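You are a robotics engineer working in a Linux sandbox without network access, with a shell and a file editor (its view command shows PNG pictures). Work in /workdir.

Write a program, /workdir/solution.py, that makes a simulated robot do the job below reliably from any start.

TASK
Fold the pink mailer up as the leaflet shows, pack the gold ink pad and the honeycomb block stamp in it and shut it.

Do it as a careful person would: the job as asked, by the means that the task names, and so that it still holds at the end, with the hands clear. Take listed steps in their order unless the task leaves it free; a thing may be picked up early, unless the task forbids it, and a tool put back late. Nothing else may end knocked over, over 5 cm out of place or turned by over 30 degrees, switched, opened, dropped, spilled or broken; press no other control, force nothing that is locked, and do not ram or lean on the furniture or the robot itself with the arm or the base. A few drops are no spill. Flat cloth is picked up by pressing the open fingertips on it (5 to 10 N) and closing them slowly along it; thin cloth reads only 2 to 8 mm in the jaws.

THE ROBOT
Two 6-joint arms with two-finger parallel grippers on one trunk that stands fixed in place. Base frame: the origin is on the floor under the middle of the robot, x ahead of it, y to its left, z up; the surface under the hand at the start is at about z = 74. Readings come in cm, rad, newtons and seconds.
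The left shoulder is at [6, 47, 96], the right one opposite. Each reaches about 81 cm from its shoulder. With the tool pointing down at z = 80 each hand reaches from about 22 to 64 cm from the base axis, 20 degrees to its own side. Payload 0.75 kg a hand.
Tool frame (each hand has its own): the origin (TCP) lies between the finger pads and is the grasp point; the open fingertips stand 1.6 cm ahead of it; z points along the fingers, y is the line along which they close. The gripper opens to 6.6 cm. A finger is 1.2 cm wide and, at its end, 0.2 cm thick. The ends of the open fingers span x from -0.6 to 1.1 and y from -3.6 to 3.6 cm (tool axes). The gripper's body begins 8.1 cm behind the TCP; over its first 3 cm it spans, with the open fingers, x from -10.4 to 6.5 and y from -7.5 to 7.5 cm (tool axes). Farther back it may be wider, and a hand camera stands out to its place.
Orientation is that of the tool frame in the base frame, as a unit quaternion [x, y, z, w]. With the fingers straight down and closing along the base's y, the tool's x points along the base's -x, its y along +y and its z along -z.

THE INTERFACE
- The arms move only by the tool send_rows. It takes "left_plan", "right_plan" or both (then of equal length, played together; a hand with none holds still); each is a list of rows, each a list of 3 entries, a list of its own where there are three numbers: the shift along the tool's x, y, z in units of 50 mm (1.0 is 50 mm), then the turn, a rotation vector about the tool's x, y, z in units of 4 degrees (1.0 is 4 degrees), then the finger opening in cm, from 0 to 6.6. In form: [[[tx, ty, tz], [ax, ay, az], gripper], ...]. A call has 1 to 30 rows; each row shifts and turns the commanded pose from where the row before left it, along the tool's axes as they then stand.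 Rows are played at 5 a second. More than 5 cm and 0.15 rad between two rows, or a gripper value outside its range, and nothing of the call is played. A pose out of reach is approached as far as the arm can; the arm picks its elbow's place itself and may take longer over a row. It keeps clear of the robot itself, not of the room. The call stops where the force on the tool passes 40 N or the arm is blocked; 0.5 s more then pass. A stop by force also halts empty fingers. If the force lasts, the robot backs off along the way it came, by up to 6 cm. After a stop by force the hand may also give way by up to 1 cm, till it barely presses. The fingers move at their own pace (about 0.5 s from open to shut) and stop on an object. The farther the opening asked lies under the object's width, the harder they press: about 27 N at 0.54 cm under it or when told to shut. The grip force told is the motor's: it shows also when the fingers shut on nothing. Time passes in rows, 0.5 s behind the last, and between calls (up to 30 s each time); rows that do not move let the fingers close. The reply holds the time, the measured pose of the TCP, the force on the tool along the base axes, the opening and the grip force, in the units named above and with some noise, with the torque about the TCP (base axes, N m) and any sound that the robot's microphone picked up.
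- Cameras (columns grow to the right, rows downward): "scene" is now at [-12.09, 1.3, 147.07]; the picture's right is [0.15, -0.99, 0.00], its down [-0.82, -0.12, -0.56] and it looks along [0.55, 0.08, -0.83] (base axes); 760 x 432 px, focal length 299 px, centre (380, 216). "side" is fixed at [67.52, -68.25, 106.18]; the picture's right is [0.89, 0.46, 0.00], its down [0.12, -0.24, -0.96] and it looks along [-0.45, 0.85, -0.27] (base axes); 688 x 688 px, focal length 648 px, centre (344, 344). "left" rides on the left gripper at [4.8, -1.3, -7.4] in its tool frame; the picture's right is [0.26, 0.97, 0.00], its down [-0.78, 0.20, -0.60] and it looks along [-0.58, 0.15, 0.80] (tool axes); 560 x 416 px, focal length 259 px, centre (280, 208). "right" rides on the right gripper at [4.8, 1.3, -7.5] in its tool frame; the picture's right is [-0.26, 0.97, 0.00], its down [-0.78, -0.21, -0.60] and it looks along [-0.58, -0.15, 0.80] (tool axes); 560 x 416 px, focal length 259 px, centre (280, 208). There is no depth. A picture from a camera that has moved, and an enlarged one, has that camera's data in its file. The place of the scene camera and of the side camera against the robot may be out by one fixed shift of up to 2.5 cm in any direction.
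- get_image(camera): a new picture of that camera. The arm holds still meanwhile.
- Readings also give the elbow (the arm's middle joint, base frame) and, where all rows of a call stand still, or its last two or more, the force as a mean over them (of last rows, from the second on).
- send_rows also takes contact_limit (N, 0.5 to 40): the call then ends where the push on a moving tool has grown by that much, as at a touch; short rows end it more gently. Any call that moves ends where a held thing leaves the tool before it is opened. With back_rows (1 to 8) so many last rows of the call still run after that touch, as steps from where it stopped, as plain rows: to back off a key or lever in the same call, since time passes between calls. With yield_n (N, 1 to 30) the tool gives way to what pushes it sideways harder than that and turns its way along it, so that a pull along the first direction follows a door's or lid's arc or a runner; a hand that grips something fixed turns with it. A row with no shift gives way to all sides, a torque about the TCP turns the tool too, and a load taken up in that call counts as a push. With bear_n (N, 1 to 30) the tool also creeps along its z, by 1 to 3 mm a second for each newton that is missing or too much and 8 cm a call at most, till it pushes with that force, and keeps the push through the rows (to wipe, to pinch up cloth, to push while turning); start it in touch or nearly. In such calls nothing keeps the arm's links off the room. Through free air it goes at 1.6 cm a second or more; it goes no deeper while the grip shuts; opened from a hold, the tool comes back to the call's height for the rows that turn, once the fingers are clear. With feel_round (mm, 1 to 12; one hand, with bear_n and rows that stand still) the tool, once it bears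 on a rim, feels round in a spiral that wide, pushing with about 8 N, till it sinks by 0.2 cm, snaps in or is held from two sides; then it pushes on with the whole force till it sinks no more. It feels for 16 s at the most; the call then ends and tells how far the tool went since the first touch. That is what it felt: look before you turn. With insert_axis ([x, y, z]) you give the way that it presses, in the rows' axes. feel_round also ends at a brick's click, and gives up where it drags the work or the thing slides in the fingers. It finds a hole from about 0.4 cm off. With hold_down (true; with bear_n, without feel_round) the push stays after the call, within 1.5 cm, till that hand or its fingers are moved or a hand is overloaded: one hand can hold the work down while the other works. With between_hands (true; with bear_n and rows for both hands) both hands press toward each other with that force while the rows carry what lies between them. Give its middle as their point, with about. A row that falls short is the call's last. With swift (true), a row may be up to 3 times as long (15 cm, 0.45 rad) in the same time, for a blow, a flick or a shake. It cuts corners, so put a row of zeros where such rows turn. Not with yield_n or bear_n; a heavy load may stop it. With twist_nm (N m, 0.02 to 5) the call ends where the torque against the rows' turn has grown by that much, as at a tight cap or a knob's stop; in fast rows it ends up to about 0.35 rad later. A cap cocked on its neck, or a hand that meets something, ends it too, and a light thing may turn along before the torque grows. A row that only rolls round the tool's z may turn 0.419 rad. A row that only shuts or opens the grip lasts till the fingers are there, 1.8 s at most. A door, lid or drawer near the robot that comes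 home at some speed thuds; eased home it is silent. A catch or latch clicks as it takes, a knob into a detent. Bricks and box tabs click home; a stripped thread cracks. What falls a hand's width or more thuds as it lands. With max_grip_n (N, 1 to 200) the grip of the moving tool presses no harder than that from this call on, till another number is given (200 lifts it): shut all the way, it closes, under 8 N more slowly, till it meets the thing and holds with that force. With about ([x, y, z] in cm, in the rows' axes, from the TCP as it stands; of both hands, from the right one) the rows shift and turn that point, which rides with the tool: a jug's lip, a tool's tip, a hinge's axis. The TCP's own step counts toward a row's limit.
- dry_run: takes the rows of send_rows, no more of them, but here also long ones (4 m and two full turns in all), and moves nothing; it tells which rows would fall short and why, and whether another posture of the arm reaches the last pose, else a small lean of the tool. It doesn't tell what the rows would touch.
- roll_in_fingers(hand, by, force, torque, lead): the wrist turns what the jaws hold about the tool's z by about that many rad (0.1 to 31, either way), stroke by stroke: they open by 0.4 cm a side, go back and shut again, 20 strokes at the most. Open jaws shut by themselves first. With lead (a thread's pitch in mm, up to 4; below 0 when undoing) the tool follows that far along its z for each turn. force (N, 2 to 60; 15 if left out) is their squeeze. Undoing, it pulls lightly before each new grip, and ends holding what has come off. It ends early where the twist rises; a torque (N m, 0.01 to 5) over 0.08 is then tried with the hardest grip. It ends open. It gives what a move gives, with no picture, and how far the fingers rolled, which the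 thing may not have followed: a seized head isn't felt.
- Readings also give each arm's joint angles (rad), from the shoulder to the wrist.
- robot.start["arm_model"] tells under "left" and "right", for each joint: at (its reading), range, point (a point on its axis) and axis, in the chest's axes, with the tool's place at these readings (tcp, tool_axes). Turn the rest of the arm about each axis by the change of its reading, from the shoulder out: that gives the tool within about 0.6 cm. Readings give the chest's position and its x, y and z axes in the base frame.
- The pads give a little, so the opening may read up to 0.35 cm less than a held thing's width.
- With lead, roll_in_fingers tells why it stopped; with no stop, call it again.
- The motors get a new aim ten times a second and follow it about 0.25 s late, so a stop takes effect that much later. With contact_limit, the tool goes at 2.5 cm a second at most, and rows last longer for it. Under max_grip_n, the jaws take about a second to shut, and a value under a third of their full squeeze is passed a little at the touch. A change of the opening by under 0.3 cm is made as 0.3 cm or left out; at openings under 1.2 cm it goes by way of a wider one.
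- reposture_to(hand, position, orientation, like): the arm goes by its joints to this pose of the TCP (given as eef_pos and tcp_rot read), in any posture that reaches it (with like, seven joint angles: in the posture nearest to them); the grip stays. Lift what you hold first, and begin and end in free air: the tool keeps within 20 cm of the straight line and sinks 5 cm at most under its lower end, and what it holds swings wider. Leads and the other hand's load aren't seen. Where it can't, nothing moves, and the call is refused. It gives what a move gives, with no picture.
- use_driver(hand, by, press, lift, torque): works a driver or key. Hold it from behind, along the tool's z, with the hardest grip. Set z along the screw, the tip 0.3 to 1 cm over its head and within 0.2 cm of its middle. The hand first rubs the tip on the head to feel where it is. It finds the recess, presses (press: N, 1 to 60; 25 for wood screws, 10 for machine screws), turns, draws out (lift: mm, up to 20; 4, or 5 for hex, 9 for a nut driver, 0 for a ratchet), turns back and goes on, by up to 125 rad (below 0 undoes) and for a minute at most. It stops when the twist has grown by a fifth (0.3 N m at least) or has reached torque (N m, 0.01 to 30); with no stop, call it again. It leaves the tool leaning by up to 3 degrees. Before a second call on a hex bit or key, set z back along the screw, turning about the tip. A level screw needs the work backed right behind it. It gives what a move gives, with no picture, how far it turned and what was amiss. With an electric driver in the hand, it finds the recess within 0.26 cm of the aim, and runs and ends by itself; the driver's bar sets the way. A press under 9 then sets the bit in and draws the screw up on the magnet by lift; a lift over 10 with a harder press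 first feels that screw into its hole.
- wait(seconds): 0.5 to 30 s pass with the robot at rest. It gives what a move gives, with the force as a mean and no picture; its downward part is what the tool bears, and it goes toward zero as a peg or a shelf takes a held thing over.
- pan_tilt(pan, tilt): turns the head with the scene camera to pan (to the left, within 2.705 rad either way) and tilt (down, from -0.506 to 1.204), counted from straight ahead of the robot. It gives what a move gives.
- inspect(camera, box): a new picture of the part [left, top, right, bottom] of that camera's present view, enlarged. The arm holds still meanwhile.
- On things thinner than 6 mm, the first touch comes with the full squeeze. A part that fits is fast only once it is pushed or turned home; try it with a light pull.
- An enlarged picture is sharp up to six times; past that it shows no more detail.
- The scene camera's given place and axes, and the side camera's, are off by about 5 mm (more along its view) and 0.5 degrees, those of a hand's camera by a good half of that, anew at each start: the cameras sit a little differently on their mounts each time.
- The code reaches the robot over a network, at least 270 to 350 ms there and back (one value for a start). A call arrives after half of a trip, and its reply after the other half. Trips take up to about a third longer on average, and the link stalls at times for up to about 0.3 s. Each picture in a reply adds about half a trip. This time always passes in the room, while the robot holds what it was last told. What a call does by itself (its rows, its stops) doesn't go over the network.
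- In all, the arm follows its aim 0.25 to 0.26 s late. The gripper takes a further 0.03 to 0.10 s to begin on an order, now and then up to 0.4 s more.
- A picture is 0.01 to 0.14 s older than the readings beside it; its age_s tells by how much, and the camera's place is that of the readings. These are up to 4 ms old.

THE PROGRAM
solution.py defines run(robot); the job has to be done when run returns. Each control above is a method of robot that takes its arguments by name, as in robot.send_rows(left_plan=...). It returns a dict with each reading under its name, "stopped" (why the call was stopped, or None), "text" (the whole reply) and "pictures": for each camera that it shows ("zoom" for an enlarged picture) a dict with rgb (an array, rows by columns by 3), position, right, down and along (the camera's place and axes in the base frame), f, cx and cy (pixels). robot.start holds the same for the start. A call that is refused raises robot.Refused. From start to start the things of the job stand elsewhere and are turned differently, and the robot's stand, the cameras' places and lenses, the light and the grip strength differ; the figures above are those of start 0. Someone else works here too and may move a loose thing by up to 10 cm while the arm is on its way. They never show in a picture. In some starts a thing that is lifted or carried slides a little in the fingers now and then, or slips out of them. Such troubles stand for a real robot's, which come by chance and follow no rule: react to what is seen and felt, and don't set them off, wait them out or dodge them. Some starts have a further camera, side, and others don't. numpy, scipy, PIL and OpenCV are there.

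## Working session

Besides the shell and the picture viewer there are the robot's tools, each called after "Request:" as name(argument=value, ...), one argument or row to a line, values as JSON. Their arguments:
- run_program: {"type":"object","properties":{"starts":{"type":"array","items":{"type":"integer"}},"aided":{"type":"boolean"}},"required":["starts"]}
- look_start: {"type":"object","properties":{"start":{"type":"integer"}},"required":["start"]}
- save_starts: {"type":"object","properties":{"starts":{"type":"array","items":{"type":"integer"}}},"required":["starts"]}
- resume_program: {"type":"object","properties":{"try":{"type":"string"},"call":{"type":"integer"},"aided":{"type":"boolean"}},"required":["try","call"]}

Start 0 reads:
t: 0.0
left_eef_pos: [38.02, 44.45, 101.51]
left_tcp_rot: [-0.001, 1.0, 0.001, -0.01]
left_wrist_force: [0.1, 0.1, -0.5]
left_wrist_torque: [-0.01, -0.04, -0.03]
left_gripper_width: 6.59
left_gripper_force: 0.0
left_joint angles: [0.08, -0.099, 0.0, 1.836, 0.0, 1.424, 0.08]
left_elbow: [8.9, 46.81, 126.41]
right_eef_pos: [28.63, -2.51, 100.77]
right_tcp_rot: [-0.003, 1.0, -0.01, -0.006]
right_wrist_force: [0.1, -0.1, 0.7]
right_wrist_torque: [-0.02, -0.02, 0.02]
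right_gripper_width: 6.59
right_gripper_force: 0.1
right_joint angles: [1.1, 0.536, 0.0, 0.969, 0.002, 1.662, 1.094]
right_elbow: [15.31, -28.8, 118.8]
chest position: [-0.01, 0.0, 96.0]
chest axes: [[1.0, 0.0004, 0.0], [-0.0004, 1.0, 0.0], [0.0, 0.0, 1.0]]
head pan, tilt: [0.15, 0.977]
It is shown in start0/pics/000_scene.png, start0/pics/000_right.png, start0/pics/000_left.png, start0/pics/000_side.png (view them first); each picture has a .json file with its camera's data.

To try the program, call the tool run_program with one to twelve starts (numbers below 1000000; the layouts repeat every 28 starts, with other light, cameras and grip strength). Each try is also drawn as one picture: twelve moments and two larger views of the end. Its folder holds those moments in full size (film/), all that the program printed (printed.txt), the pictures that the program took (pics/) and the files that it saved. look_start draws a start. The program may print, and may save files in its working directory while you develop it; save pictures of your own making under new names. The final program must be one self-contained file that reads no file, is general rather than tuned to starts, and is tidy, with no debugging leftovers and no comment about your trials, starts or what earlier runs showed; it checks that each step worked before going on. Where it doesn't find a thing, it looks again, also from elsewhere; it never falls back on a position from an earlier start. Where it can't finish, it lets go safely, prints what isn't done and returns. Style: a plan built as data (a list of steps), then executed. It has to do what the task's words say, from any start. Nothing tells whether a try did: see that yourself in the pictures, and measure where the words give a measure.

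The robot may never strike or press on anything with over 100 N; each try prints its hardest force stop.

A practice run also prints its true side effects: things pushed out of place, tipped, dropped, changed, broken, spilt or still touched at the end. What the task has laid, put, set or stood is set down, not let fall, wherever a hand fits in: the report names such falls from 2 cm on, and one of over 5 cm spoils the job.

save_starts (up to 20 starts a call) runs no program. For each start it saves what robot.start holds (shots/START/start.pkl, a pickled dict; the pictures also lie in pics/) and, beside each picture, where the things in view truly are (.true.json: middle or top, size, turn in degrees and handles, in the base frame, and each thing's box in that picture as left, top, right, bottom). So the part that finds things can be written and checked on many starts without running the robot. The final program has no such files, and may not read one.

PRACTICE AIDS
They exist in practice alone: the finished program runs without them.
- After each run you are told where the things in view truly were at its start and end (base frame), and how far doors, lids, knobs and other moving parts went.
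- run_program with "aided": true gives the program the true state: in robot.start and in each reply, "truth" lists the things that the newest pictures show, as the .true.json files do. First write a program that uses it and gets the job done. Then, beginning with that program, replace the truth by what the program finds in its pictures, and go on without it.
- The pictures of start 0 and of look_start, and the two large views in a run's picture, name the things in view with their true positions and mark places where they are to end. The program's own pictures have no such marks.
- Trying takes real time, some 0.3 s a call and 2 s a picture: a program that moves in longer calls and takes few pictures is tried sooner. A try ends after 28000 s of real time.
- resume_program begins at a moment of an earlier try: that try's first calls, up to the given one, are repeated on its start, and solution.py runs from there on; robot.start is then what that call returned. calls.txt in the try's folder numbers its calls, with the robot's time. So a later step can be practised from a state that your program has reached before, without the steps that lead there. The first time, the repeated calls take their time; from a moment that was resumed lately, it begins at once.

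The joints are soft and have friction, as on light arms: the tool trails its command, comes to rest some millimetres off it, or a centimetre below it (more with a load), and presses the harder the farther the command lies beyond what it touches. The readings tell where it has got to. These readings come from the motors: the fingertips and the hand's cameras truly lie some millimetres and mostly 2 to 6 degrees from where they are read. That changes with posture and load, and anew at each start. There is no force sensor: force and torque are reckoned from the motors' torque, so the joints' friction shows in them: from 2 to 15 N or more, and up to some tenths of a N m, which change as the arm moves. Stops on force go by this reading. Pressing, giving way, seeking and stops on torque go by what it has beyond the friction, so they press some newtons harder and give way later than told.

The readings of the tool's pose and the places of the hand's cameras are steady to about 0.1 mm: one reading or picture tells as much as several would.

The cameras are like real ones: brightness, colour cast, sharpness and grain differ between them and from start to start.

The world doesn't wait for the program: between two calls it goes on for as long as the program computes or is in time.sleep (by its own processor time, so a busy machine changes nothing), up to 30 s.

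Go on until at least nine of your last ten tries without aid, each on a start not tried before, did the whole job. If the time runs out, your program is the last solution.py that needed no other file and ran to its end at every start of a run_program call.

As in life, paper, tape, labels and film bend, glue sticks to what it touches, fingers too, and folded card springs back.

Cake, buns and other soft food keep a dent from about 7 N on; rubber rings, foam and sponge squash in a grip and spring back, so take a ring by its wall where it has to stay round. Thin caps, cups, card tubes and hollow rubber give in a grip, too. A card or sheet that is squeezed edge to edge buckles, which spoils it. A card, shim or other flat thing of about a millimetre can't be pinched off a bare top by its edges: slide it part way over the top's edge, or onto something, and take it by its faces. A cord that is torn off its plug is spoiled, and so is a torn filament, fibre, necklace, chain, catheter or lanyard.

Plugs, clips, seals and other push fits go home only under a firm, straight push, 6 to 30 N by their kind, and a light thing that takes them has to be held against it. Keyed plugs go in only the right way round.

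```bash
cd /workdir; ls -laR . | head -50; cat start0/pics/*.json; nproc; free -g; python3 -c "import numpy, scipy, cv2, PIL; print(numpy.__version__, scipy.__version__, cv2.__version__, PIL.__version__)"; python3 --version
```

```text
.:
total 16
drwxr-xr-x  4 agent agent 4096 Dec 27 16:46 .
drwxr-xr-x 22 root  root  4096 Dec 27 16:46 ..
drwxr-xr-x  2 agent agent 4096 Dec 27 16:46 pics
drwxr-xr-x  3 agent agent 4096 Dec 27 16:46 start0

./pics:
total 8
drwxr-xr-x 2 agent agent 4096 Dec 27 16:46 .
drwxr-xr-x 4 agent agent 4096 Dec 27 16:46 ..

./start0:
total 12
drwxr-xr-x 3 agent agent 4096 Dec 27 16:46 .
drwxr-xr-x 4 agent agent 4096 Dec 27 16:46 ..
drwxr-xr-x 2 agent agent 4096 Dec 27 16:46 pics

./start0/pics:
total 1588
drwxr-xr-x 2 agent agent   4096 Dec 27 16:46 .
drwxr-xr-x 3 agent agent   4096 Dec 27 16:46 ..
-rw-r--r-- 1 agent agent    196 Jan  1  1970 000_left.json
-rw-r--r-- 1 agent agent 345538 Jan  1  1970 000_left.png
-rw-r--r-- 1 agent agent    198 Jan  1  1970 000_right.json
-rw-r--r-- 1 agent agent 287867 Jan  1  1970 000_right.png
-rw-r--r-- 1 agent agent    192 Jan  1  1970 000_scene.json
-rw-r--r-- 1 agent agent 434130 Jan  1  1970 000_scene.png
-rw-r--r-- 1 agent agent    193 Jan  1  1970 000_side.json
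-rw-r--r-- 1 agent agent 524815 Jan  1  1970 000_side.png
{"position": [33.48, 43.19, 108.95], "right": [-0.2575, 0.9663, 0.0064], "down": [0.7871, 0.2059, 0.5815], "along": [0.5605, 0.1548, -0.8135], "f": 259.0, "cx": 280.0, "cy": 208.0, "age_s": 0.046}{"position": [23.88, -1.11, 108.23], "right": [0.2501, 0.9679, -0.0237], "down": [0.7845, -0.1883, 0.5908], "along": [0.5673, -0.1663, -0.8065], "f": 259.0, "cx": 280.0, "cy": 208.0, "age_s": 0.038}{"position": [-12.09, 1.3, 147.07], "right": [0.15, -0.9887, 0.0], "down": [-0.8193, -0.1243, -0.5597], "along": [0.5534, 0.084, -0.8287], "f": 298.9, "cx": 380.0, "cy": 216.0, "age_s": 0.035}{"position": [67.52, -68.25, 106.18], "right": [0.8863, 0.463, 0.0], "down": [0.1246, -0.2384, -0.9631], "along": [-0.446, 0.8537, -0.269], "f": 647.6, "cx": 344.0, "cy": 344.0, "age_s": 0.057}2
               total        used        free      shared  buff/cache   available
Mem:               3           0           3           0           0           3
Swap:              0           0           0
2.3.5 1.16.1 4.12.0 12.3.0
Python 3.13.15
```

View /workdir/start0/pics/000_scene.png

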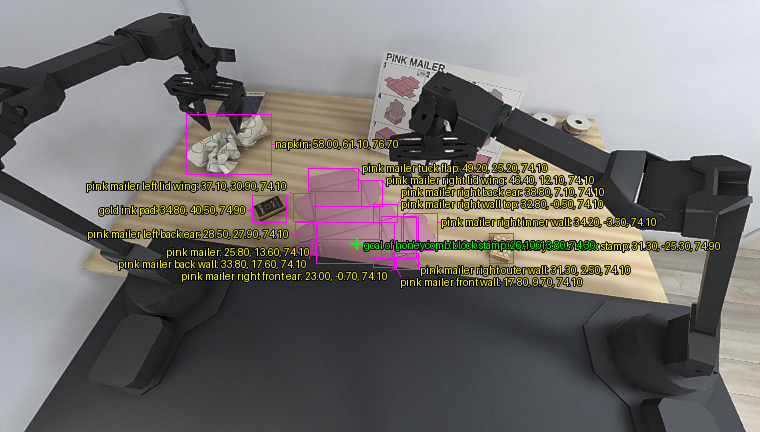

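View /workdir/start0/pics/000_right.png

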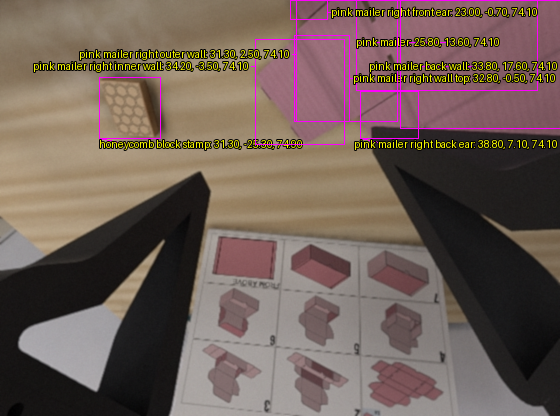

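View /workdir/start0/pics/000_left.png

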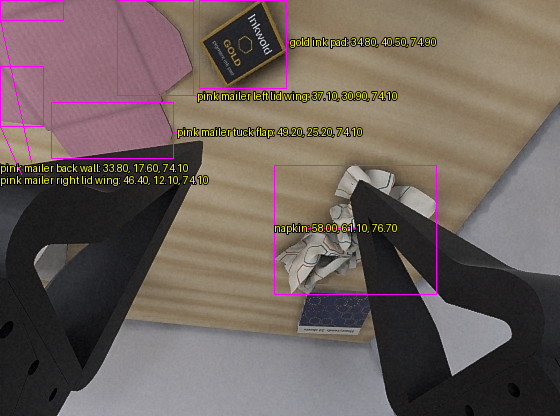

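View /workdir/start0/pics/000_side.png

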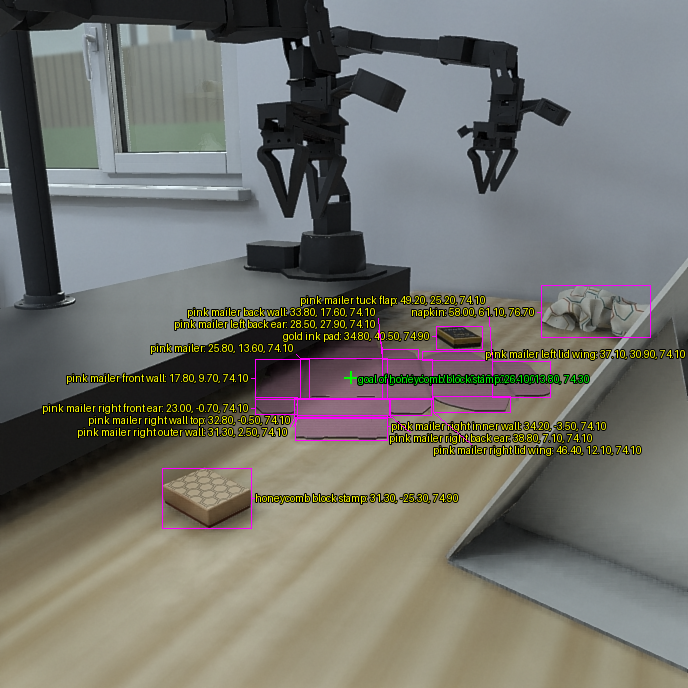

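Request:
save_starts(
  starts=[0,1,2,3,4,5,6,7,8,9,10,11,12,13,14,15,16,17,18,19],
)

```text
shots/0: start.pkl, pics/000_scene.true.json, pics/000_right.true.json, pics/000_left.true.json, pics/000_side.true.json
shots/1: start.pkl, pics/000_scene.true.json, pics/000_right.true.json, pics/000_left.true.json, pics/000_side.true.json
shots/2: start.pkl, pics/000_scene.true.json, pics/000_right.true.json, pics/000_left.true.json, pics/000_side.true.json
shots/3: start.pkl, pics/000_scene.true.json, pics/000_right.true.json, pics/000_left.true.json, pics/000_side.true.json
shots/4: start.pkl, pics/000_scene.true.json, pics/000_right.true.json, pics/000_left.true.json, pics/000_side.true.json
shots/5: start.pkl, pics/000_scene.true.json, pics/000_right.true.json, pics/000_left.true.json, pics/000_side.true.json
shots/6: start.pkl, pics/000_scene.true.json, pics/000_right.true.json, pics/000_left.true.json, pics/000_side.true.json
shots/7: start.pkl, pics/000_scene.true.json, pics/000_right.true.json, pics/000_left.true.json, pics/000_side.true.json
shots/8: start.pkl, pics/000_scene.true.json, pics/000_right.true.json, pics/000_left.true.json, pics/000_side.true.json
shots/9: start.pkl, pics/000_scene.true.json, pics/000_right.true.json, pics/000_left.true.json, pics/000_side.true.json
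shots/10: start.pkl, pics/000_scene.true.json, pics/000_right.true.json, pics/000_left.true.json, pics/000_side.true.json
shots/11: start.pkl, pics/000_scene.true.json, pics/000_right.true.json, pics/000_left.true.json, pics/000_side.true.json
shots/12: start.pkl, pics/000_scene.true.json, pics/000_right.true.json, pics/000_left.true.json, pics/000_side.true.json
shots/13: start.pkl, pics/000_scene.true.json, pics/000_right.true.json, pics/000_left.true.json, pics/000_side.true.json
shots/14: start.pkl, pics/000_scene.true.json, pics/000_right.true.json, pics/000_left.true.json, pics/000_side.true.json
shots/15: start.pkl, pics/000_scene.true.json, pics/000_right.true.json, pics/000_left.true.json, pics/000_side.true.json
shots/16: start.pkl, pics/000_scene.true.json, pics/000_right.true.json, pics/000_left.true.json, pics/000_side.true.json
shots/17: start.pkl, pics/000_scene.true.json, pics/000_right.true.json, pics/000_left.true.json, pics/000_side.true.json
shots/18: start.pkl, pics/000_scene.true.json, pics/000_right.true.json, pics/000_left.true.json, pics/000_side.true.json
shots/19: start.pkl, pics/000_scene.true.json, pics/000_right.true.json, pics/000_left.true.json, pics/000_side.true.json
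```

```bash
cd /workdir; ls shots/1/pics shots/1; python3 -c "
import json
for c in ['scene','left']:
    d=json.load(open(f'shots/0/pics/000_{c}.true.json'))
    print(type(d))
    for x in (d if isinstance(d,list) else d.items()): print(x)
import pickle
s=pickle.load(open('shots/0/start.pkl','rb'))
for k,v in s.items():
    if k=='pictures': print(k,{a:list(b.keys()) for a,b in v.items()})
    else: print(k,v)
"
```

```text
shots/1:
pics
start.pkl

shots/1/pics:
000_left.json
000_left.png
000_left.true.json
000_right.json
000_right.png
000_right.true.json
000_scene.json
000_scene.png
000_scene.true.json
000_side.json
000_side.png
000_side.true.json
<class 'dict'>
('time_s', 0.0)
('things', [{'name': 'pink mailer', 'centre': [25.8, 13.6, 74.1], 'size': [18.6, 11.8, 0.3], 'yaw': -64.0, 'tilt': 0, 'foot_top_z': [74.0, 74.3], 'box': [316, 222, 394, 263]}, {'name': 'gold ink pad', 'centre': [34.8, 40.5, 74.9], 'size': [5.4, 8.2, 1.8], 'yaw': 41.0, 'tilt': 0, 'foot_top_z': [74.0, 75.8], 'box': [252, 195, 286, 222]}, {'name': 'pink mailer inside', 'top': [26.1, 13.8, 74.3], 'size': [14.2, 9.1], 'yaw': -64.0}, {'name': 'honeycomb block stamp', 'centre': [31.3, -25.3, 74.9], 'size': [5.0, 7.0, 1.9], 'yaw': 76.0, 'tilt': 0, 'foot_top_z': [74.0, 75.9], 'box': [489, 233, 513, 263]}, {'name': 'pink mailer right wall top', 'centre': [32.8, -0.5, 74.1], 'moves': 'turns', 'axis': [-0.9, -0.44, 0.0], 'pivot': [32.6, -0.2, 74.1], 'now': 0.0, 'shut_open': [90.0, 0.0], 'box': [401, 217, 418, 250]}, {'name': 'pink mailer right inner wall', 'centre': [34.2, -3.5, 74.1], 'handles': [[35.2, -5.5, 74.1]], 'moves': 'turns', 'axis': [-0.9, -0.44, 0.0], 'pivot': [32.9, -0.8, 74.1], 'now': 0.0, 'shut_open': [90.0, 0.0], 'box': [403, 213, 437, 250]}, {'name': 'pink mailer right outer wall', 'centre':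 [31.3, 2.5, 74.1], 'moves': 'turns', 'axis': [-0.9, -0.44, 0.0], 'pivot': [29.9, 5.3, 74.1], 'now': -0.0, 'shut_open': [90.0, 0.0], 'box': [381, 216, 416, 258]}, {'name': 'pink mailer right front ear', 'centre': [23.0, -0.7, 74.1], 'handles': [[24.3, -2.4, 74.1]], 'moves': 'turns', 'axis': [-0.9, -0.44, 0.0], 'pivot': [21.7, 1.6, 74.1], 'now': -0.0, 'shut_open': [90.0, 0.0], 'box': [394, 253, 418, 269]}, {'name': 'pink mailer right back ear', 'centre': [38.8, 7.1, 74.1], 'handles': [[39.4, 5.1, 74.1]], 'moves': 'turns', 'axis': [-0.9, -0.44, 0.0], 'pivot': [37.8, 9.6, 74.1], 'now': 0.0, 'shut_open': [90.0, 0.0], 'box': [373, 204, 397, 222]}, {'name': 'pink mailer left lid wing', 'centre': [37.1, 30.9, 74.1], 'handles': [[37.3, 33.4, 74.1]], 'moves': 'turns', 'axis': [0.9, 0.44, 0.0], 'pivot': [37.9, 28.8, 74.1], 'now': 0.0, 'shut_open': [90.0, 0.0], 'box': [293, 193, 315, 221]}, {'name': 'pink mailer front wall', 'centre': [17.8, 9.7, 74.1], 'moves': 'turns', 'axis': [-0.44, 0.9, 0.0], 'pivot': [20.5, 11.0, 74.1], 'now': 0.0, 'shut_open': [90.0, 0.0], 'box': [373, 258, 396, 267]}, {'name': 'pink mailer left back ear', 'centre': [28.5, 27.9, 74.1], 'handles': [[27.3, 29.6, 74.1]], 'moves': 'turns', 'axis': [0.9, 0.44, 0.0], 'pivot': [29.9, 25.7, 74.1], 'now': 0.0, 'shut_open': [90.0, 0.0], 'box': [295, 222, 317, 243]}, {'name': 'pink mailer back wall', 'centre': [33.8, 17.6, 74.1], 'moves': 'turns', 'axis': [0.44, -0.9, 0.0], 'pivot': [31.1, 16.2, 74.1], 'now': -0.0, 'shut_open': [90.0, 0.0], 'box': [313, 206, 379, 239]}, {'name': 'pink mailer right lid wing', 'centre': [46.4, 12.1, 74.1], 'handles': [[48.4, 10.8, 74.1]], 'moves': 'turns', 'axis': [-0.9, -0.44, 0.0], 'pivot': [45.2, 14.1, 74.1], 'now': 0.0, 'shut_open': [90.0, 0.0], 'box': [361, 180, 382, 206]}, {'name':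 'pink mailer tuck flap', 'centre': [49.2, 25.2, 74.1], 'handles': [[51.0, 26.1, 74.1]], 'moves': 'turns', 'axis': [0.44, -0.9, 0.0], 'pivot': [46.8, 24.0, 74.1], 'now': -0.0, 'shut_open': [90.0, 0.0], 'box': [308, 168, 358, 191]}, {'name': 'napkin', 'centre': [58.0, 61.1, 76.7], 'corners': [[45.6, 59.1, 74.8], [67.2, 51.6, 74.8], [73.1, 59.7, 75.5], [47.9, 71.7, 78.5]], 'top_z': 81.1, 'own_corners': [[47.9, 71.7, 78.5], [51.7, 58.0, 74.0], [67.2, 51.6, 74.8], [73.1, 59.7, 75.5]], 'lies_open': 0.23, 'box': [186, 114, 271, 174]}])
<class 'dict'>
('time_s', 0.0)
('things', [{'name': 'pink mailer', 'centre': [25.8, 13.6, 74.1], 'size': [18.6, 11.8, 0.3], 'yaw': -64.0, 'tilt': 0, 'foot_top_z': [74.0, 74.3]}, {'name': 'gold ink pad', 'centre': [34.8, 40.5, 74.9], 'size': [5.4, 8.2, 1.8], 'yaw': 41.0, 'tilt': 0, 'foot_top_z': [74.0, 75.8], 'box': [199, 0, 286, 88]}, {'name': 'pink mailer inside', 'top': [26.1, 13.8, 74.3], 'size': [14.2, 9.1], 'yaw': -64.0}, {'name': 'honeycomb block stamp', 'centre': [31.3, -25.3, 74.9], 'size': [5.0, 7.0, 1.9], 'yaw': 76.0, 'tilt': 0, 'foot_top_z': [74.0, 75.9]}, {'name': 'pink mailer right wall top', 'centre': [32.8, -0.5, 74.1], 'moves': 'turns', 'axis': [-0.9, -0.44, 0.0], 'pivot': [32.6, -0.2, 74.1], 'now': 0.0, 'shut_open': [90.0, 0.0]}, {'name': 'pink mailer right inner wall', 'centre': [34.2, -3.5, 74.1], 'handles': [[35.2, -5.5, 74.1]], 'moves': 'turns', 'axis': [-0.9, -0.44, 0.0], 'pivot': [32.9, -0.8, 74.1], 'now': 0.0, 'shut_open': [90.0, 0.0]}, {'name': 'pink mailer right outer wall', 'centre': [31.3, 2.5, 74.1], 'moves': 'turns', 'axis': [-0.9, -0.44, 0.0], 'pivot': [29.9, 5.3, 74.1], 'now': -0.0, 'shut_open': [90.0, 0.0]}, {'name': 'pink mailer right front ear', 'centre': [23.0, -0.7, 74.1], 'handles': [[24.3, -2.4, 74.1]], 'moves':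 'turns', 'axis': [-0.9, -0.44, 0.0], 'pivot': [21.7, 1.6, 74.1], 'now': -0.0, 'shut_open': [90.0, 0.0]}, {'name': 'pink mailer right back ear', 'centre': [38.8, 7.1, 74.1], 'handles': [[39.4, 5.1, 74.1]], 'moves': 'turns', 'axis': [-0.9, -0.44, 0.0], 'pivot': [37.8, 9.6, 74.1], 'now': 0.0, 'shut_open': [90.0, 0.0]}, {'name': 'pink mailer left lid wing', 'centre': [37.1, 30.9, 74.1], 'handles': [[37.3, 33.4, 74.1]], 'moves': 'turns', 'axis': [0.9, 0.44, 0.0], 'pivot': [37.9, 28.8, 74.1], 'now': 0.0, 'shut_open': [90.0, 0.0], 'box': [117, 0, 193, 95]}, {'name': 'pink mailer front wall', 'centre': [17.8, 9.7, 74.1], 'moves': 'turns', 'axis': [-0.44, 0.9, 0.0], 'pivot': [20.5, 11.0, 74.1], 'now': 0.0, 'shut_open': [90.0, 0.0]}, {'name': 'pink mailer left back ear', 'centre': [28.5, 27.9, 74.1], 'handles': [[27.3, 29.6, 74.1]], 'moves': 'turns', 'axis': [0.9, 0.44, 0.0], 'pivot': [29.9, 25.7, 74.1], 'now': 0.0, 'shut_open': [90.0, 0.0]}, {'name': 'pink mailer back wall', 'centre': [33.8, 17.6, 74.1], 'moves': 'turns', 'axis': [0.44, -0.9, 0.0], 'pivot': [31.1, 16.2, 74.1], 'now': -0.0, 'shut_open': [90.0, 0.0], 'box': [0, 0, 63, 20]}, {'name': 'pink mailer right lid wing', 'centre': [46.4, 12.1, 74.1], 'handles': [[48.4, 10.8, 74.1]], 'moves': 'turns', 'axis': [-0.9, -0.44, 0.0], 'pivot': [45.2, 14.1, 74.1], 'now': 0.0, 'shut_open': [90.0, 0.0], 'box': [0, 66, 43, 126]}, {'name': 'pink mailer tuck flap', 'centre': [49.2, 25.2, 74.1], 'handles': [[51.0, 26.1, 74.1]], 'moves': 'turns', 'axis': [0.44, -0.9, 0.0], 'pivot': [46.8, 24.0, 74.1], 'now': -0.0, 'shut_open': [90.0, 0.0], 'box': [51, 102, 173, 158]}, {'name': 'napkin', 'centre': [58.0, 61.1, 76.7], 'corners': [[45.6, 59.1, 74.8], [67.2, 51.6, 74.8], [73.1, 59.7, 75.5], [47.9, 71.7, 78.5]], 'top_z': 81.1, 'own_corners':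 [[47.9, 71.7, 78.5], [51.7, 58.0, 74.0], [67.2, 51.6, 74.8], [73.1, 59.7, 75.5]], 'lies_open': 0.23, 'box': [274, 165, 436, 294]}])
stopped None
text t: 0.0
left_eef_pos: [38.02, 44.45, 101.51]
left_tcp_rot: [-0.001, 1.0, 0.001, -0.01]
left_wrist_force: [0.1, 0.1, -0.5]
left_wrist_torque: [-0.01, -0.04, -0.03]
left_gripper_width: 6.59
left_gripper_force: 0.0
left_joint angles: [0.08, -0.099, 0.0, 1.836, 0.0, 1.424, 0.08]
left_elbow: [8.9, 46.81, 126.41]
right_eef_pos: [28.63, -2.51, 100.77]
right_tcp_rot: [-0.003, 1.0, -0.01, -0.006]
right_wrist_force: [0.1, -0.1, 0.7]
right_wrist_torque: [-0.02, -0.02, 0.02]
right_gripper_width: 6.59
right_gripper_force: 0.1
right_joint angles: [1.1, 0.536, 0.0, 0.969, 0.002, 1.662, 1.094]
right_elbow: [15.31, -28.8, 118.8]
chest position: [-0.01, 0.0, 96.0]
chest axes: [[1.0, 0.0004, 0.0], [-0.0004, 1.0, 0.0], [0.0, 0.0, 1.0]]
head pan, tilt: [0.15, 0.977]
t 0.0
left_eef_pos [38.02, 44.45, 101.51]
left_tcp_rot [-0.001, 1.0, 0.001, -0.01]
left_wrist_force [0.1, 0.1, -0.5]
left_wrist_torque [-0.01, -0.04, -0.03]
left_gripper_width 6.59
left_gripper_force 0.0
left_joint angles [0.08, -0.099, 0.0, 1.836, 0.0, 1.424, 0.08]
left_elbow [8.9, 46.81, 126.41]
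right_eef_pos [28.63, -2.51, 100.77]
right_tcp_rot [-0.003, 1.0, -0.01, -0.006]
right_wrist_force [0.1, -0.1, 0.7]
right_wrist_torque [-0.02, -0.02, 0.02]
right_gripper_width 6.59
right_gripper_force 0.1
right_joint angles [1.1, 0.536, 0.0, 0.969, 0.002, 1.662, 1.094]
right_elbow [15.31, -28.8, 118.8]
chest position [-0.01, 0.0, 96.0]
chest axes [[1.0, 0.0004, 0.0], [-0.0004, 1.0, 0.0], [0.0, 0.0, 1.0]]
head pan, tilt [0.15, 0.977]
pictures {'scene': ['position', 'right', 'down', 'along', 'f', 'cx', 'cy', 'age_s', 'rgb'], 'right': ['position', 'right', 'down', 'along', 'f', 'cx', 'cy', 'age_s', 'rgb'], 'left': ['position', 'right', 'down', 'along', 'f', 'cx', 'cy', 'age_s', 'rgb'], 'side': ['position', 'right', 'down', 'along', 'f', 'cx', 'cy', 'age_s', 'rgb']}
arm_model {'left': {'at': [0.07976, -0.09913, 0.0, 1.83591, -0.00052, 1.42489, 0.07976], 'range': [[-3.05433, 3.05433], [-1.81514, 1.22173], [0.0, 0.0], [0.03491, 3.10669], [-3.05433, 3.05433], [-1.8326, 2.19911], [-3.05433, 3.05433]], 'point': [[6.0, 47.0, -4.8], [6.0, 47.0, 0.0], [6.0, 47.0, 0.0], [8.95, 46.76, 30.44], [28.61, 45.19, 27.14], [38.44, 44.41, 25.48], [38.23, 44.43, 15.01]], 'axis': [[0.0, 0.0, -1.0], [0.0797, 0.9968, 0.0], [0.0, 0.0, 0.0], [0.0797, 0.9968, 0.0], [-0.9831, 0.0786, 0.1653], [0.0798, 0.9968, 0.0005], [0.0199, -0.0021, 0.9998]], 'slides': [False, False, False, False, False, False, False], 'tcp': [38.05, 44.45, 5.51], 'tool_axes': [[-0.9998, -0.0008, 0.0192], [-0.0007, 1.0, 0.0021], [-0.0192, 0.0021, -0.9998]]}, 'right': {'at': [1.09921, 0.53599, 0.0, 0.96831, 0.00227, 1.6619, 1.09345], 'range': [[-3.05433, 3.05433], [-1.81514, 1.22173], [0.0, 0.0], [0.03491, 3.10669], [-3.05433, 3.05433], [-1.8326, 2.19911], [-3.05433, 3.05433]], 'point': [[6.0, -47.0, -4.81], [6.0, -47.0, 0.0], [6.0,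 -47.0, 0.0], [15.29, -28.79, 22.75], [24.35, -11.01, 24.08], [28.89, -2.12, 24.75], [28.75, -2.34, 14.27]], 'axis': [[0.0, 0.0, 1.0], [-0.8908, 0.4543, 0.0], [0.0, 0.0, 0.0], [-0.8908, 0.4543, 0.0], [0.4533, 0.8889, 0.0664], [-0.8909, 0.4542, 0.0023], [-0.0132, -0.0208, -0.9997]], 'slides': [False, False, False, False, False, False, False], 'tcp': [28.63, -2.54, 4.78], 'tool_axes': [[-0.9999, -0.005, 0.0126], [-0.0052, 0.9998, -0.0208], [-0.0125, -0.0208, -0.9997]]}}
```

Request:
save_starts(
  starts=[20,21,22,23,24,25,26,27],
)

```text
shots/20: start.pkl, pics/000_scene.true.json, pics/000_right.true.json, pics/000_left.true.json, pics/000_side.true.json
shots/21: start.pkl, pics/000_scene.true.json, pics/000_right.true.json, pics/000_left.true.json, pics/000_side.true.json
shots/22: start.pkl, pics/000_scene.true.json, pics/000_right.true.json, pics/000_left.true.json, pics/000_side.true.json
shots/23: start.pkl, pics/000_scene.true.json, pics/000_right.true.json, pics/000_left.true.json, pics/000_side.true.json
shots/24: start.pkl, pics/000_scene.true.json, pics/000_right.true.json, pics/000_left.true.json, pics/000_side.true.json
shots/25: start.pkl, pics/000_scene.true.json, pics/000_right.true.json, pics/000_left.true.json, pics/000_side.true.json
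shots/26: start.pkl, pics/000_scene.true.json, pics/000_right.true.json, pics/000_left.true.json, pics/000_side.true.json
shots/27: start.pkl, pics/000_scene.true.json, pics/000_right.true.json, pics/000_left.true.json, pics/000_side.true.json
```

```bash
cd /workdir; mkdir -p dev; cat > dev/summ.py <<'E'
import json,pickle,os,numpy as np
for s in range(28):
    st=pickle.load(open(f'shots/{s}/start.pkl','rb'))
    th={}
    for c in ['scene','left','right','side']:
        p=f'shots/{s}/pics/000_{c}.true.json'
        if os.path.exists(p):
            for t in json.load(open(p))['things']: th[t['name']]=t
    m=th.get('pink mailer'); 
    o=[n for n in th if 'mailer' not in n]
    print(s,list(st['pictures']), m and (m['centre'],m['size'],m['yaw']), th.get('pink mailer inside',{}).get('size'))
    for n in o: print('     ',n,th[n].get('centre'),th[n].get('size'),th[n].get('yaw'))
    print('     ',st['left_eef_pos'],st['right_eef_pos'],st['chest position'],st['head pan, tilt'])
E
python3 dev/summ.py
python3 -c "
from PIL import Image
ims=[Image.open(f'/workdir/shots/{s}/pics/000_scene.png') for s in range(1,13)]
print([i.size for i in ims])
W=Image.new('RGB',(760*2,432*3))
for k,i in enumerate(ims[:6]): W.paste(i,(760*(k%2),432*(k//2)))
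W.save('/workdir/dev/m1.png')
"
```

```text
0 ['scene', 'right', 'left', 'side'] ([25.8, 13.6, 74.1], [18.6, 11.8, 0.3], -64.0) [14.2, 9.1]
      gold ink pad [34.8, 40.5, 74.9] [5.4, 8.2, 1.8] 41.0
      honeycomb block stamp [31.3, -25.3, 74.9] [5.0, 7.0, 1.9] 76.0
      napkin [58.0, 61.1, 76.7] None None
      [38.02, 44.45, 101.51] [28.63, -2.51, 100.77] [-0.01, 0.0, 96.0] [0.15, 0.977]
1 ['scene', 'right', 'left', 'side'] ([29.4, 6.6, 74.1], [18.6, 11.8, 0.3], -91.0) [14.2, 9.1]
      gold ink pad [40.6, 30.8, 74.9] [5.4, 8.2, 1.8] -169.0
      honeycomb block stamp [33.1, -26.1, 74.9] [5.0, 7.0, 1.9] -55.0
      [47.22, 35.8, 99.99] [33.45, -11.11, 98.73] [0.01, -0.02, 96.0] [-0.213, 1.11]
2 ['scene', 'right', 'left', 'side'] ([35.4, 0.7, 74.1], [18.6, 11.8, 0.3], -120.0) [14.2, 9.1]
      gold ink pad [45.2, 31.0, 74.9] [5.4, 8.2, 1.8] -143.0
      honeycomb block stamp [46.5, -35.9, 74.9] [5.0, 7.0, 1.9] 25.0
      [32.04, 15.06, 103.44] [39.2, -14.05, 96.7] [0.01, -0.01, 96.0] [-0.168, 0.92]
3 ['scene', 'right', 'left', 'side'] ([29.5, 0.7, 74.1], [18.6, 11.8, 0.3], -120.0) [14.2, 9.1]
      gold ink pad [39.5, 32.0, 74.9] [5.4, 8.2, 1.8] 152.0
      honeycomb block stamp [36.8, -35.5, 74.9] [5.0, 7.0, 1.9] -96.0
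      [32.01, 15.05, 102.74] [37.64, -17.92, 99.69] [0.02, -0.0, 96.01] [-0.026, 0.93]
4 ['scene', 'right', 'left', 'side'] ([30.9, 6.7, 74.1], [18.6, 11.8, 0.3], -73.0) [14.2, 9.1]
      gold ink pad [40.7, 38.8, 74.9] [5.4, 8.2, 1.8] 117.0
      honeycomb block stamp [40.3, -26.8, 74.9] [5.0, 7.0, 1.9] -157.0
      [37.98, 30.78, 99.39] [28.34, -4.97, 104.24] [0.0, -0.01, 96.01] [0.051, 1.0]
5 ['scene', 'right', 'left', 'side'] ([29.3, 9.4, 74.1], [18.6, 11.8, 0.3], -123.0) [14.2, 9.1]
      gold ink pad [36.3, 35.9, 74.9] [5.4, 8.2, 1.8] -114.0
      honeycomb block stamp [39.4, -25.8, 74.9] [5.0, 7.0, 1.9] -63.0
      [37.47, 31.75, 104.12] [34.54, -6.56, 99.98] [0.02, 0.0, 96.0] [0.344, 0.981]
6 ['scene', 'right', 'left', 'side'] ([31.4, -5.1, 74.1], [18.6, 11.8, 0.3], -81.0) [14.2, 9.1]
      gold ink pad [39.5, 25.4, 74.9] [5.4, 8.2, 1.8] -138.0
      honeycomb block stamp [42.8, -33.5, 74.9] [5.0, 7.0, 1.9] 7.0
      [34.11, 9.28, 103.68] [37.22, -18.87, 102.23] [-0.03, 0.01, 95.99] [-0.295, 1.073]
7 ['scene', 'right', 'left', 'side'] ([27.9, -4.4, 74.1], [18.6, 11.8, 0.3], -123.0) [14.2, 9.1]
      gold ink pad [36.9, 23.7, 74.9] [5.4, 8.2, 1.8] 60.0
      honeycomb block stamp [39.4, -34.2, 74.9] [5.0, 7.0, 1.9] 84.0
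      [34.34, 8.06, 98.27] [35.3, -22.36, 103.47] [0.0, -0.01, 96.0] [0.22, 1.19]
8 ['scene', 'right', 'left', 'side'] ([26.8, -3.7, 74.1], [18.6, 11.8, 0.3], -67.0) [14.2, 9.1]
      gold ink pad [40.4, 28.7, 74.9] [5.4, 8.2, 1.8] 137.0
      honeycomb block stamp [32.3, -35.8, 74.9] [5.0, 7.0, 1.9] -11.0
      [33.5, 11.22, 104.54] [35.5, -21.95, 96.75] [-0.02, -0.01, 96.0] [-0.138, 0.894]
9 ['scene', 'right', 'left', 'side'] ([30.3, -0.1, 74.1], [18.6, 11.8, 0.3], -120.0) [14.2, 9.1]
      gold ink pad [33.9, 33.2, 74.9] [5.4, 8.2, 1.8] -147.0
      honeycomb block stamp [32.2, -32.3, 74.9] [5.0, 7.0, 1.9] 75.0
      [32.49, 13.95, 103.67] [32.89, -12.85, 98.75] [0.0, 0.02, 95.99] [-0.298, 1.114]
10 ['scene', 'right', 'left', 'side'] ([35.1, -3.3, 74.1], [18.6, 11.8, 0.3], -119.0) [14.2, 9.1]
      gold ink pad [41.6, 27.4, 74.9] [5.4, 8.2, 1.8] -137.0
      honeycomb block stamp [39.9, -32.1, 74.9] [5.0, 7.0, 1.9] -126.0
      [27.13, 10.12, 106.6] [36.27, -20.66, 104.27] [-0.0, 0.01, 96.01] [-0.194, 0.892]
11 ['scene', 'right', 'left', 'side'] ([29.7, -2.7, 74.1], [18.6, 11.8, 0.3], -114.0) [14.2, 9.1]
      gold ink pad [31.2, 27.6, 74.9] [5.4, 8.2, 1.8] 21.0
      honeycomb block stamp [33.3, -31.7, 74.9] [5.0, 7.0, 1.9] 62.0
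      [32.29, 14.35, 99.37] [32.27, -14.28, 99.33] [-0.0, -0.0, 96.01] [-0.098, 1.045]
12 ['scene', 'right', 'left', 'side'] ([29.6, -13.9, 74.1], [18.6, 11.8, 0.3], -97.0) [14.2, 9.1]
      gold ink pad [37.4, 27.8, 74.9] [5.4, 8.2, 1.8] -120.0
      honeycomb block stamp [35.0, -39.7, 74.9] [5.0, 7.0, 1.9] 128.0
      [28.75, 2.54, 103.47] [43.5, -41.12, 102.29] [-0.0, 0.01, 96.01] [-0.002, 1.023]
13 ['scene', 'right', 'left', 'side'] ([27.8, -10.3, 74.1], [18.6, 11.8, 0.3], -111.0) [14.2, 9.1]
      gold ink pad [39.0, 27.4, 74.9] [5.4, 8.2, 1.8] 149.0
      honeycomb block stamp [36.1, -38.0, 74.9] [5.0, 7.0, 1.9] -132.0
      [28.74, 2.96, 105.36] [35.52, -33.01, 103.41] [0.01, -0.01, 95.99] [-0.281, 1.016]
14 ['scene', 'right', 'left', 'side'] ([33.6, -3.1, 74.1], [18.6, 11.8, 0.3], -103.0) [14.2, 9.1]
      gold ink pad [39.5, 29.9, 74.9] [5.4, 8.2, 1.8] 158.0
      honeycomb block stamp [45.9, -37.0, 74.9] [5.0, 7.0, 1.9] 93.0
      [34.21, 8.49, 98.54] [31.03, -17.02, 106.31] [-0.0, 0.0, 96.0] [-0.328, 0.894]
15 ['scene', 'right', 'left', 'side'] ([25.2, 0.5, 74.1], [18.6, 11.8, 0.3], -110.0) [14.2, 9.1]
      gold ink pad [34.7, 33.4, 74.9] [5.4, 8.2, 1.8] 26.0
      honeycomb block stamp [32.4, -31.8, 74.9] [5.0, 7.0, 1.9] -141.0
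      [31.35, 16.55, 104.5] [39.55, -20.08, 98.01] [0.0, -0.02, 96.01] [-0.007, 1.201]
16 ['scene', 'right', 'left', 'side'] ([27.0, -15.3, 74.1], [18.6, 11.8, 0.3], -95.0) [14.2, 9.1]
      gold ink pad [40.5, 29.0, 74.9] [5.4, 8.2, 1.8] -165.0
      honeycomb block stamp [37.0, -38.1, 74.9] [5.0, 7.0, 1.9] -62.0
      [35.04, 4.05, 99.85] [33.41, -33.97, 101.56] [-0.02, 0.0, 96.0] [-0.26, 1.033]
17 ['scene', 'right', 'left', 'side'] ([35.4, 4.5, 74.1], [18.6, 11.8, 0.3], -58.0) [14.2, 9.1]
      gold ink pad [52.6, 37.3, 74.9] [5.4, 8.2, 1.8] 97.0
      honeycomb block stamp [49.9, -30.6, 74.9] [5.0, 7.0, 1.9] -128.0
      [41.73, 26.57, 96.63] [34.35, -7.53, 97.57] [-0.0, 0.01, 95.99] [-0.115, 0.852]
18 ['scene', 'right', 'left', 'side'] ([30.3, 3.8, 74.1], [18.6, 11.8, 0.3], -110.0) [14.2, 9.1]
      gold ink pad [41.6, 42.5, 74.9] [5.4, 8.2, 1.8] -31.0
      honeycomb block stamp [32.9, -24.7, 74.9] [5.0, 7.0, 1.9] -162.0
      [31.07, 17.02, 105.71] [33.65, -10.62, 104.67] [0.0, -0.01, 95.99] [0.016, 0.853]
19 ['scene', 'right', 'left', 'side'] ([30.8, 8.0, 74.1], [18.6, 11.8, 0.3], -105.0) [14.2, 9.1]
      gold ink pad [47.1, 34.5, 74.9] [5.4, 8.2, 1.8] 77.0
      honeycomb block stamp [37.5, -25.7, 74.9] [5.0, 7.0, 1.9] 162.0
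      [34.51, 23.72, 105.42] [28.33, -5.17, 104.51] [0.0, -0.0, 96.01] [0.108, 0.934]
20 ['scene', 'right', 'left', 'side'] ([28.2, 12.9, 74.1], [18.6, 11.8, 0.3], -125.0) [14.2, 9.1]
      gold ink pad [39.7, 41.1, 74.9] [5.4, 8.2, 1.8] 39.0
      honeycomb block stamp [31.2, -18.0, 74.9] [5.0, 7.0, 1.9] 4.0
      [32.4, 26.54, 106.38] [35.02, 1.5, 96.4] [-0.01, 0.02, 95.98] [-0.065, 0.965]
21 ['scene', 'right', 'left', 'side'] ([29.9, 4.0, 74.1], [18.6, 11.8, 0.3], -60.0) [14.2, 9.1]
      gold ink pad [34.6, 35.7, 74.9] [5.4, 8.2, 1.8] 146.0
      honeycomb block stamp [40.0, -22.8, 74.9] [5.0, 7.0, 1.9] -111.0
      [41.42, 29.08, 102.88] [28.34, -5.68, 105.33] [0.01, -0.01, 96.0] [0.379, 0.901]
22 ['scene', 'right', 'left', 'side'] ([33.8, -11.6, 74.1], [18.6, 11.8, 0.3], -104.0) [14.2, 9.1]
      gold ink pad [37.1, 26.1, 74.9] [5.4, 8.2, 1.8] -11.0
      honeycomb block stamp [45.4, -35.6, 74.9] [5.0, 7.0, 1.9] -175.0
      [28.57, 4.81, 105.74] [34.7, -23.27, 104.58] [-0.01, 0.0, 96.01] [-0.07, 0.909]
23 ['scene', 'right', 'left', 'side'] ([30.2, -8.0, 74.1], [18.6, 11.8, 0.3], -53.0) [14.2, 9.1]
      gold ink pad [47.6, 22.6, 74.9] [5.4, 8.2, 1.8] -143.0
      honeycomb block stamp [47.8, -33.8, 74.9] [5.0, 7.0, 1.9] -92.0
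      [34.99, 4.7, 99.88] [33.14, -25.45, 103.67] [-0.0, -0.0, 96.0] [0.061, 0.981]
24 ['scene', 'right', 'left', 'side'] ([31.8, 19.3, 74.1], [18.6, 11.8, 0.3], -112.0) [14.2, 9.1]
      gold ink pad [36.3, 46.3, 74.9] [5.4, 8.2, 1.8] -81.0
      honeycomb block stamp [42.9, -21.5, 74.9] [5.0, 7.0, 1.9] 142.0
      [36.89, 41.92, 100.92] [28.79, -0.39, 103.21] [-0.0, -0.0, 95.99] [0.398, 0.887]
25 ['scene', 'right', 'left', 'side'] ([36.5, -8.2, 74.1], [18.6, 11.8, 0.3], -109.0) [14.2, 9.1]
      gold ink pad [51.6, 23.6, 74.9] [5.4, 8.2, 1.8] -27.0
      honeycomb block stamp [51.0, -37.2, 74.9] [5.0, 7.0, 1.9] 4.0
      [28.0, 7.35, 106.62] [30.33, -18.31, 107.29] [-0.02, -0.01, 95.98] [0.141, 0.944]
26 ['scene', 'right', 'left', 'side'] ([36.3, 9.0, 74.1], [18.6, 11.8, 0.3], -75.0) [14.2, 9.1]
      gold ink pad [50.1, 33.1, 74.9] [5.4, 8.2, 1.8] 103.0
      honeycomb block stamp [41.5, -29.4, 74.9] [5.0, 7.0, 1.9] -62.0
      [33.26, 25.34, 107.3] [28.47, -4.39, 104.98] [0.0, 0.0, 96.02] [0.08, 1.129]
27 ['scene', 'right', 'left', 'side'] ([29.8, 3.5, 74.1], [18.6, 11.8, 0.3], -56.0) [14.2, 9.1]
      gold ink pad [33.8, 34.5, 74.9] [5.4, 8.2, 1.8] 130.0
      honeycomb block stamp [42.4, -25.8, 74.9] [5.0, 7.0, 1.9] -135.0
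      [41.2, 22.76, 99.59] [34.0, -9.41, 100.54] [-0.02, -0.01, 96.01] [-0.206, 0.867]
[(760, 432), (760, 432), (760, 432), (760, 432), (760, 432), (760, 432), (760, 432), (760, 432), (760, 432), (760, 432), (760, 432), (760, 432)]
```

View /workdir/dev/m1.png

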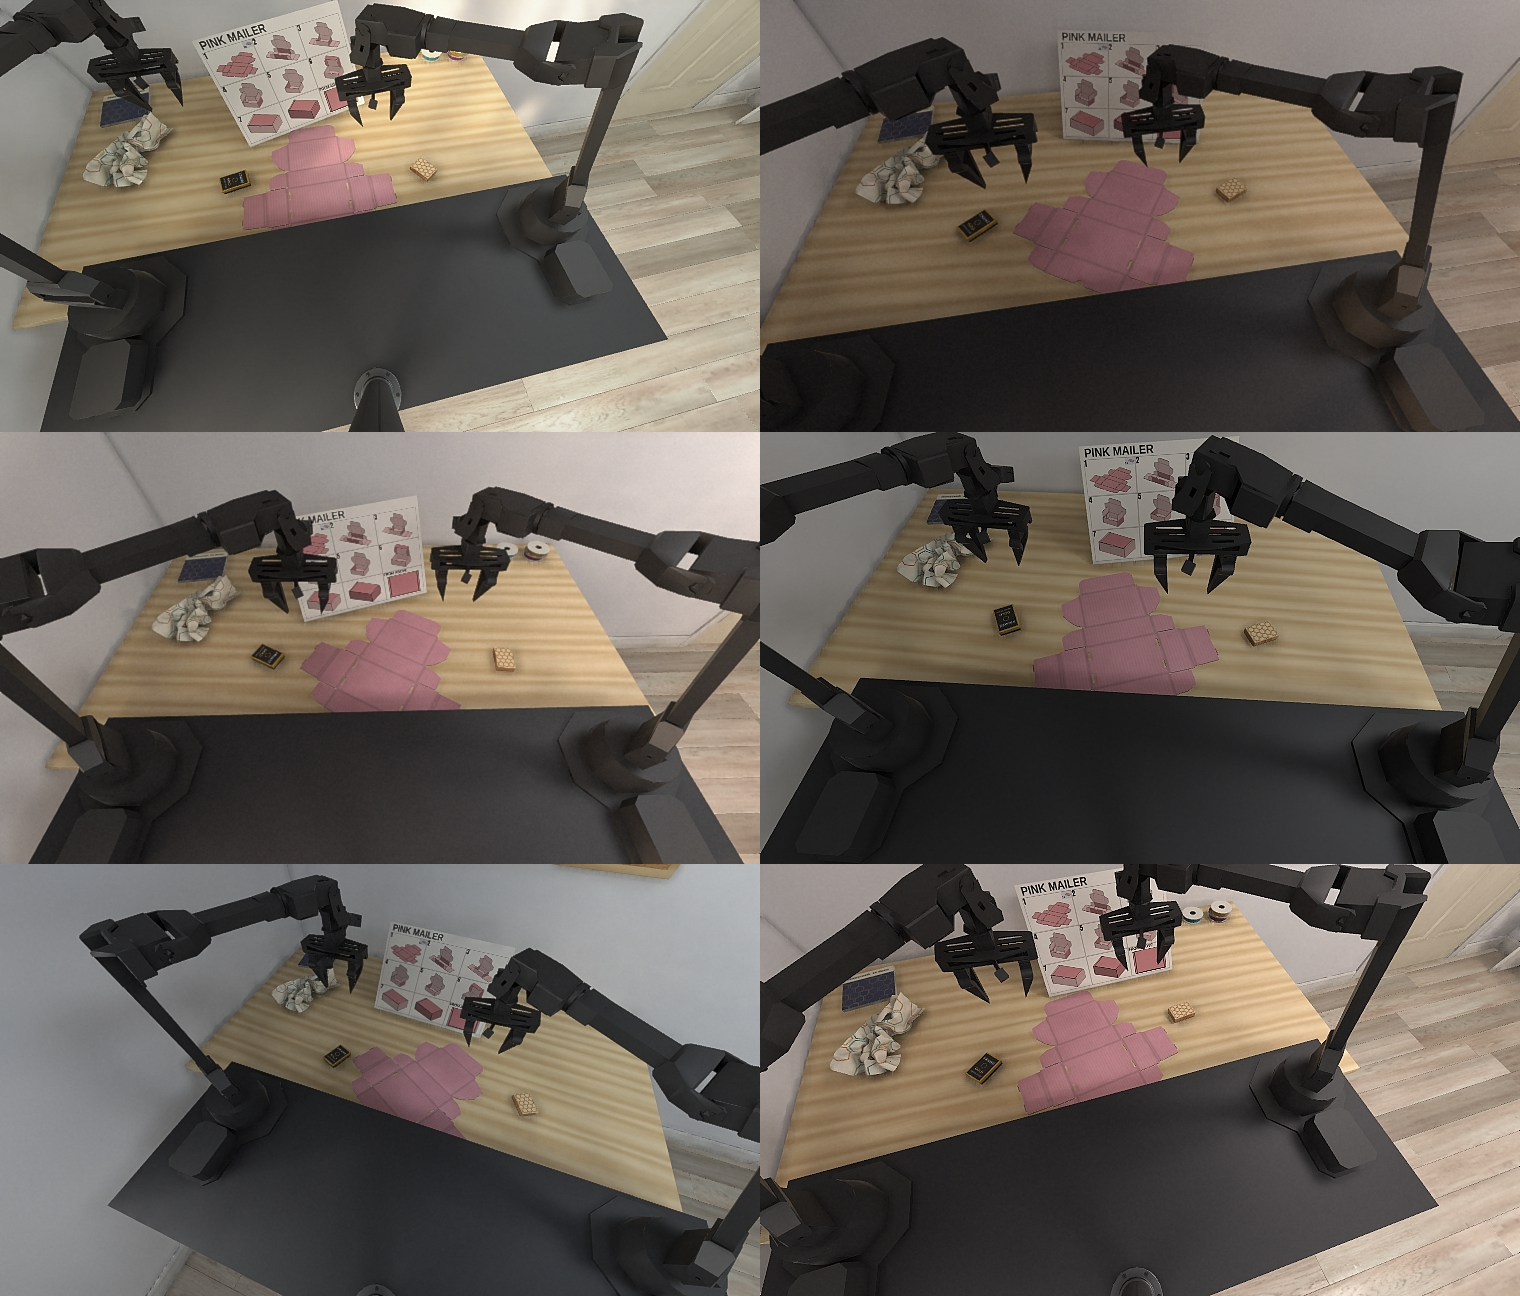

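```bash
cd /workdir; cat > solution.py <<'E'
import numpy as np, pickle
from scipy.spatial.transform import Rotation as Rot
def rows_to(r, hand, p, R, n, grip=6.6):
    p0=np.array(r[hand+'_eef_pos']); R0=Rot.from_quat(r[hand+'_tcp_rot'])
    rv=(R0.inv()*R).as_rotvec()/n
    rows=[]; Rc=R0
    for i in range(n):
        d=Rc.inv().apply((np.array(p)-p0)/n)
        rows.append([list(d/5),list(np.degrees(rv)/4),grip]); Rc=Rc*Rot.from_rotvec(rv)
    return rows
def run(robot):
    r=robot.start
    D=Rot.from_quat([0,1,0,0])
    r=robot.send_rows(left_plan=rows_to(r,'left',[35,40,105],D,15),right_plan=rows_to(r,'right',[35,-40,105],D,15))
    print(r['text']); print(list(r['pictures']))
    r=robot.pan_tilt(pan=0,tilt=0.9); print(r['text']); print(list(r['pictures']))
    r=robot.get_image(camera='scene'); print(r['text']); print(list(r['pictures']))
    r=robot.inspect(camera='scene',box=[280,20,480,180]); print(r['text'])
    r=robot.inspect(camera='scene',box=[280,150,500,300]); print(r['text'])
    print({k:v for k,v in r['pictures']['zoom'].items() if k!='rgb'}, r['pictures']['zoom']['rgb'].shape)
    r=robot.inspect(camera='side',box=[200,250,600,550]); print(r['text'])
    print(r.get('truth'))
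E
```

```text
(no output)
```

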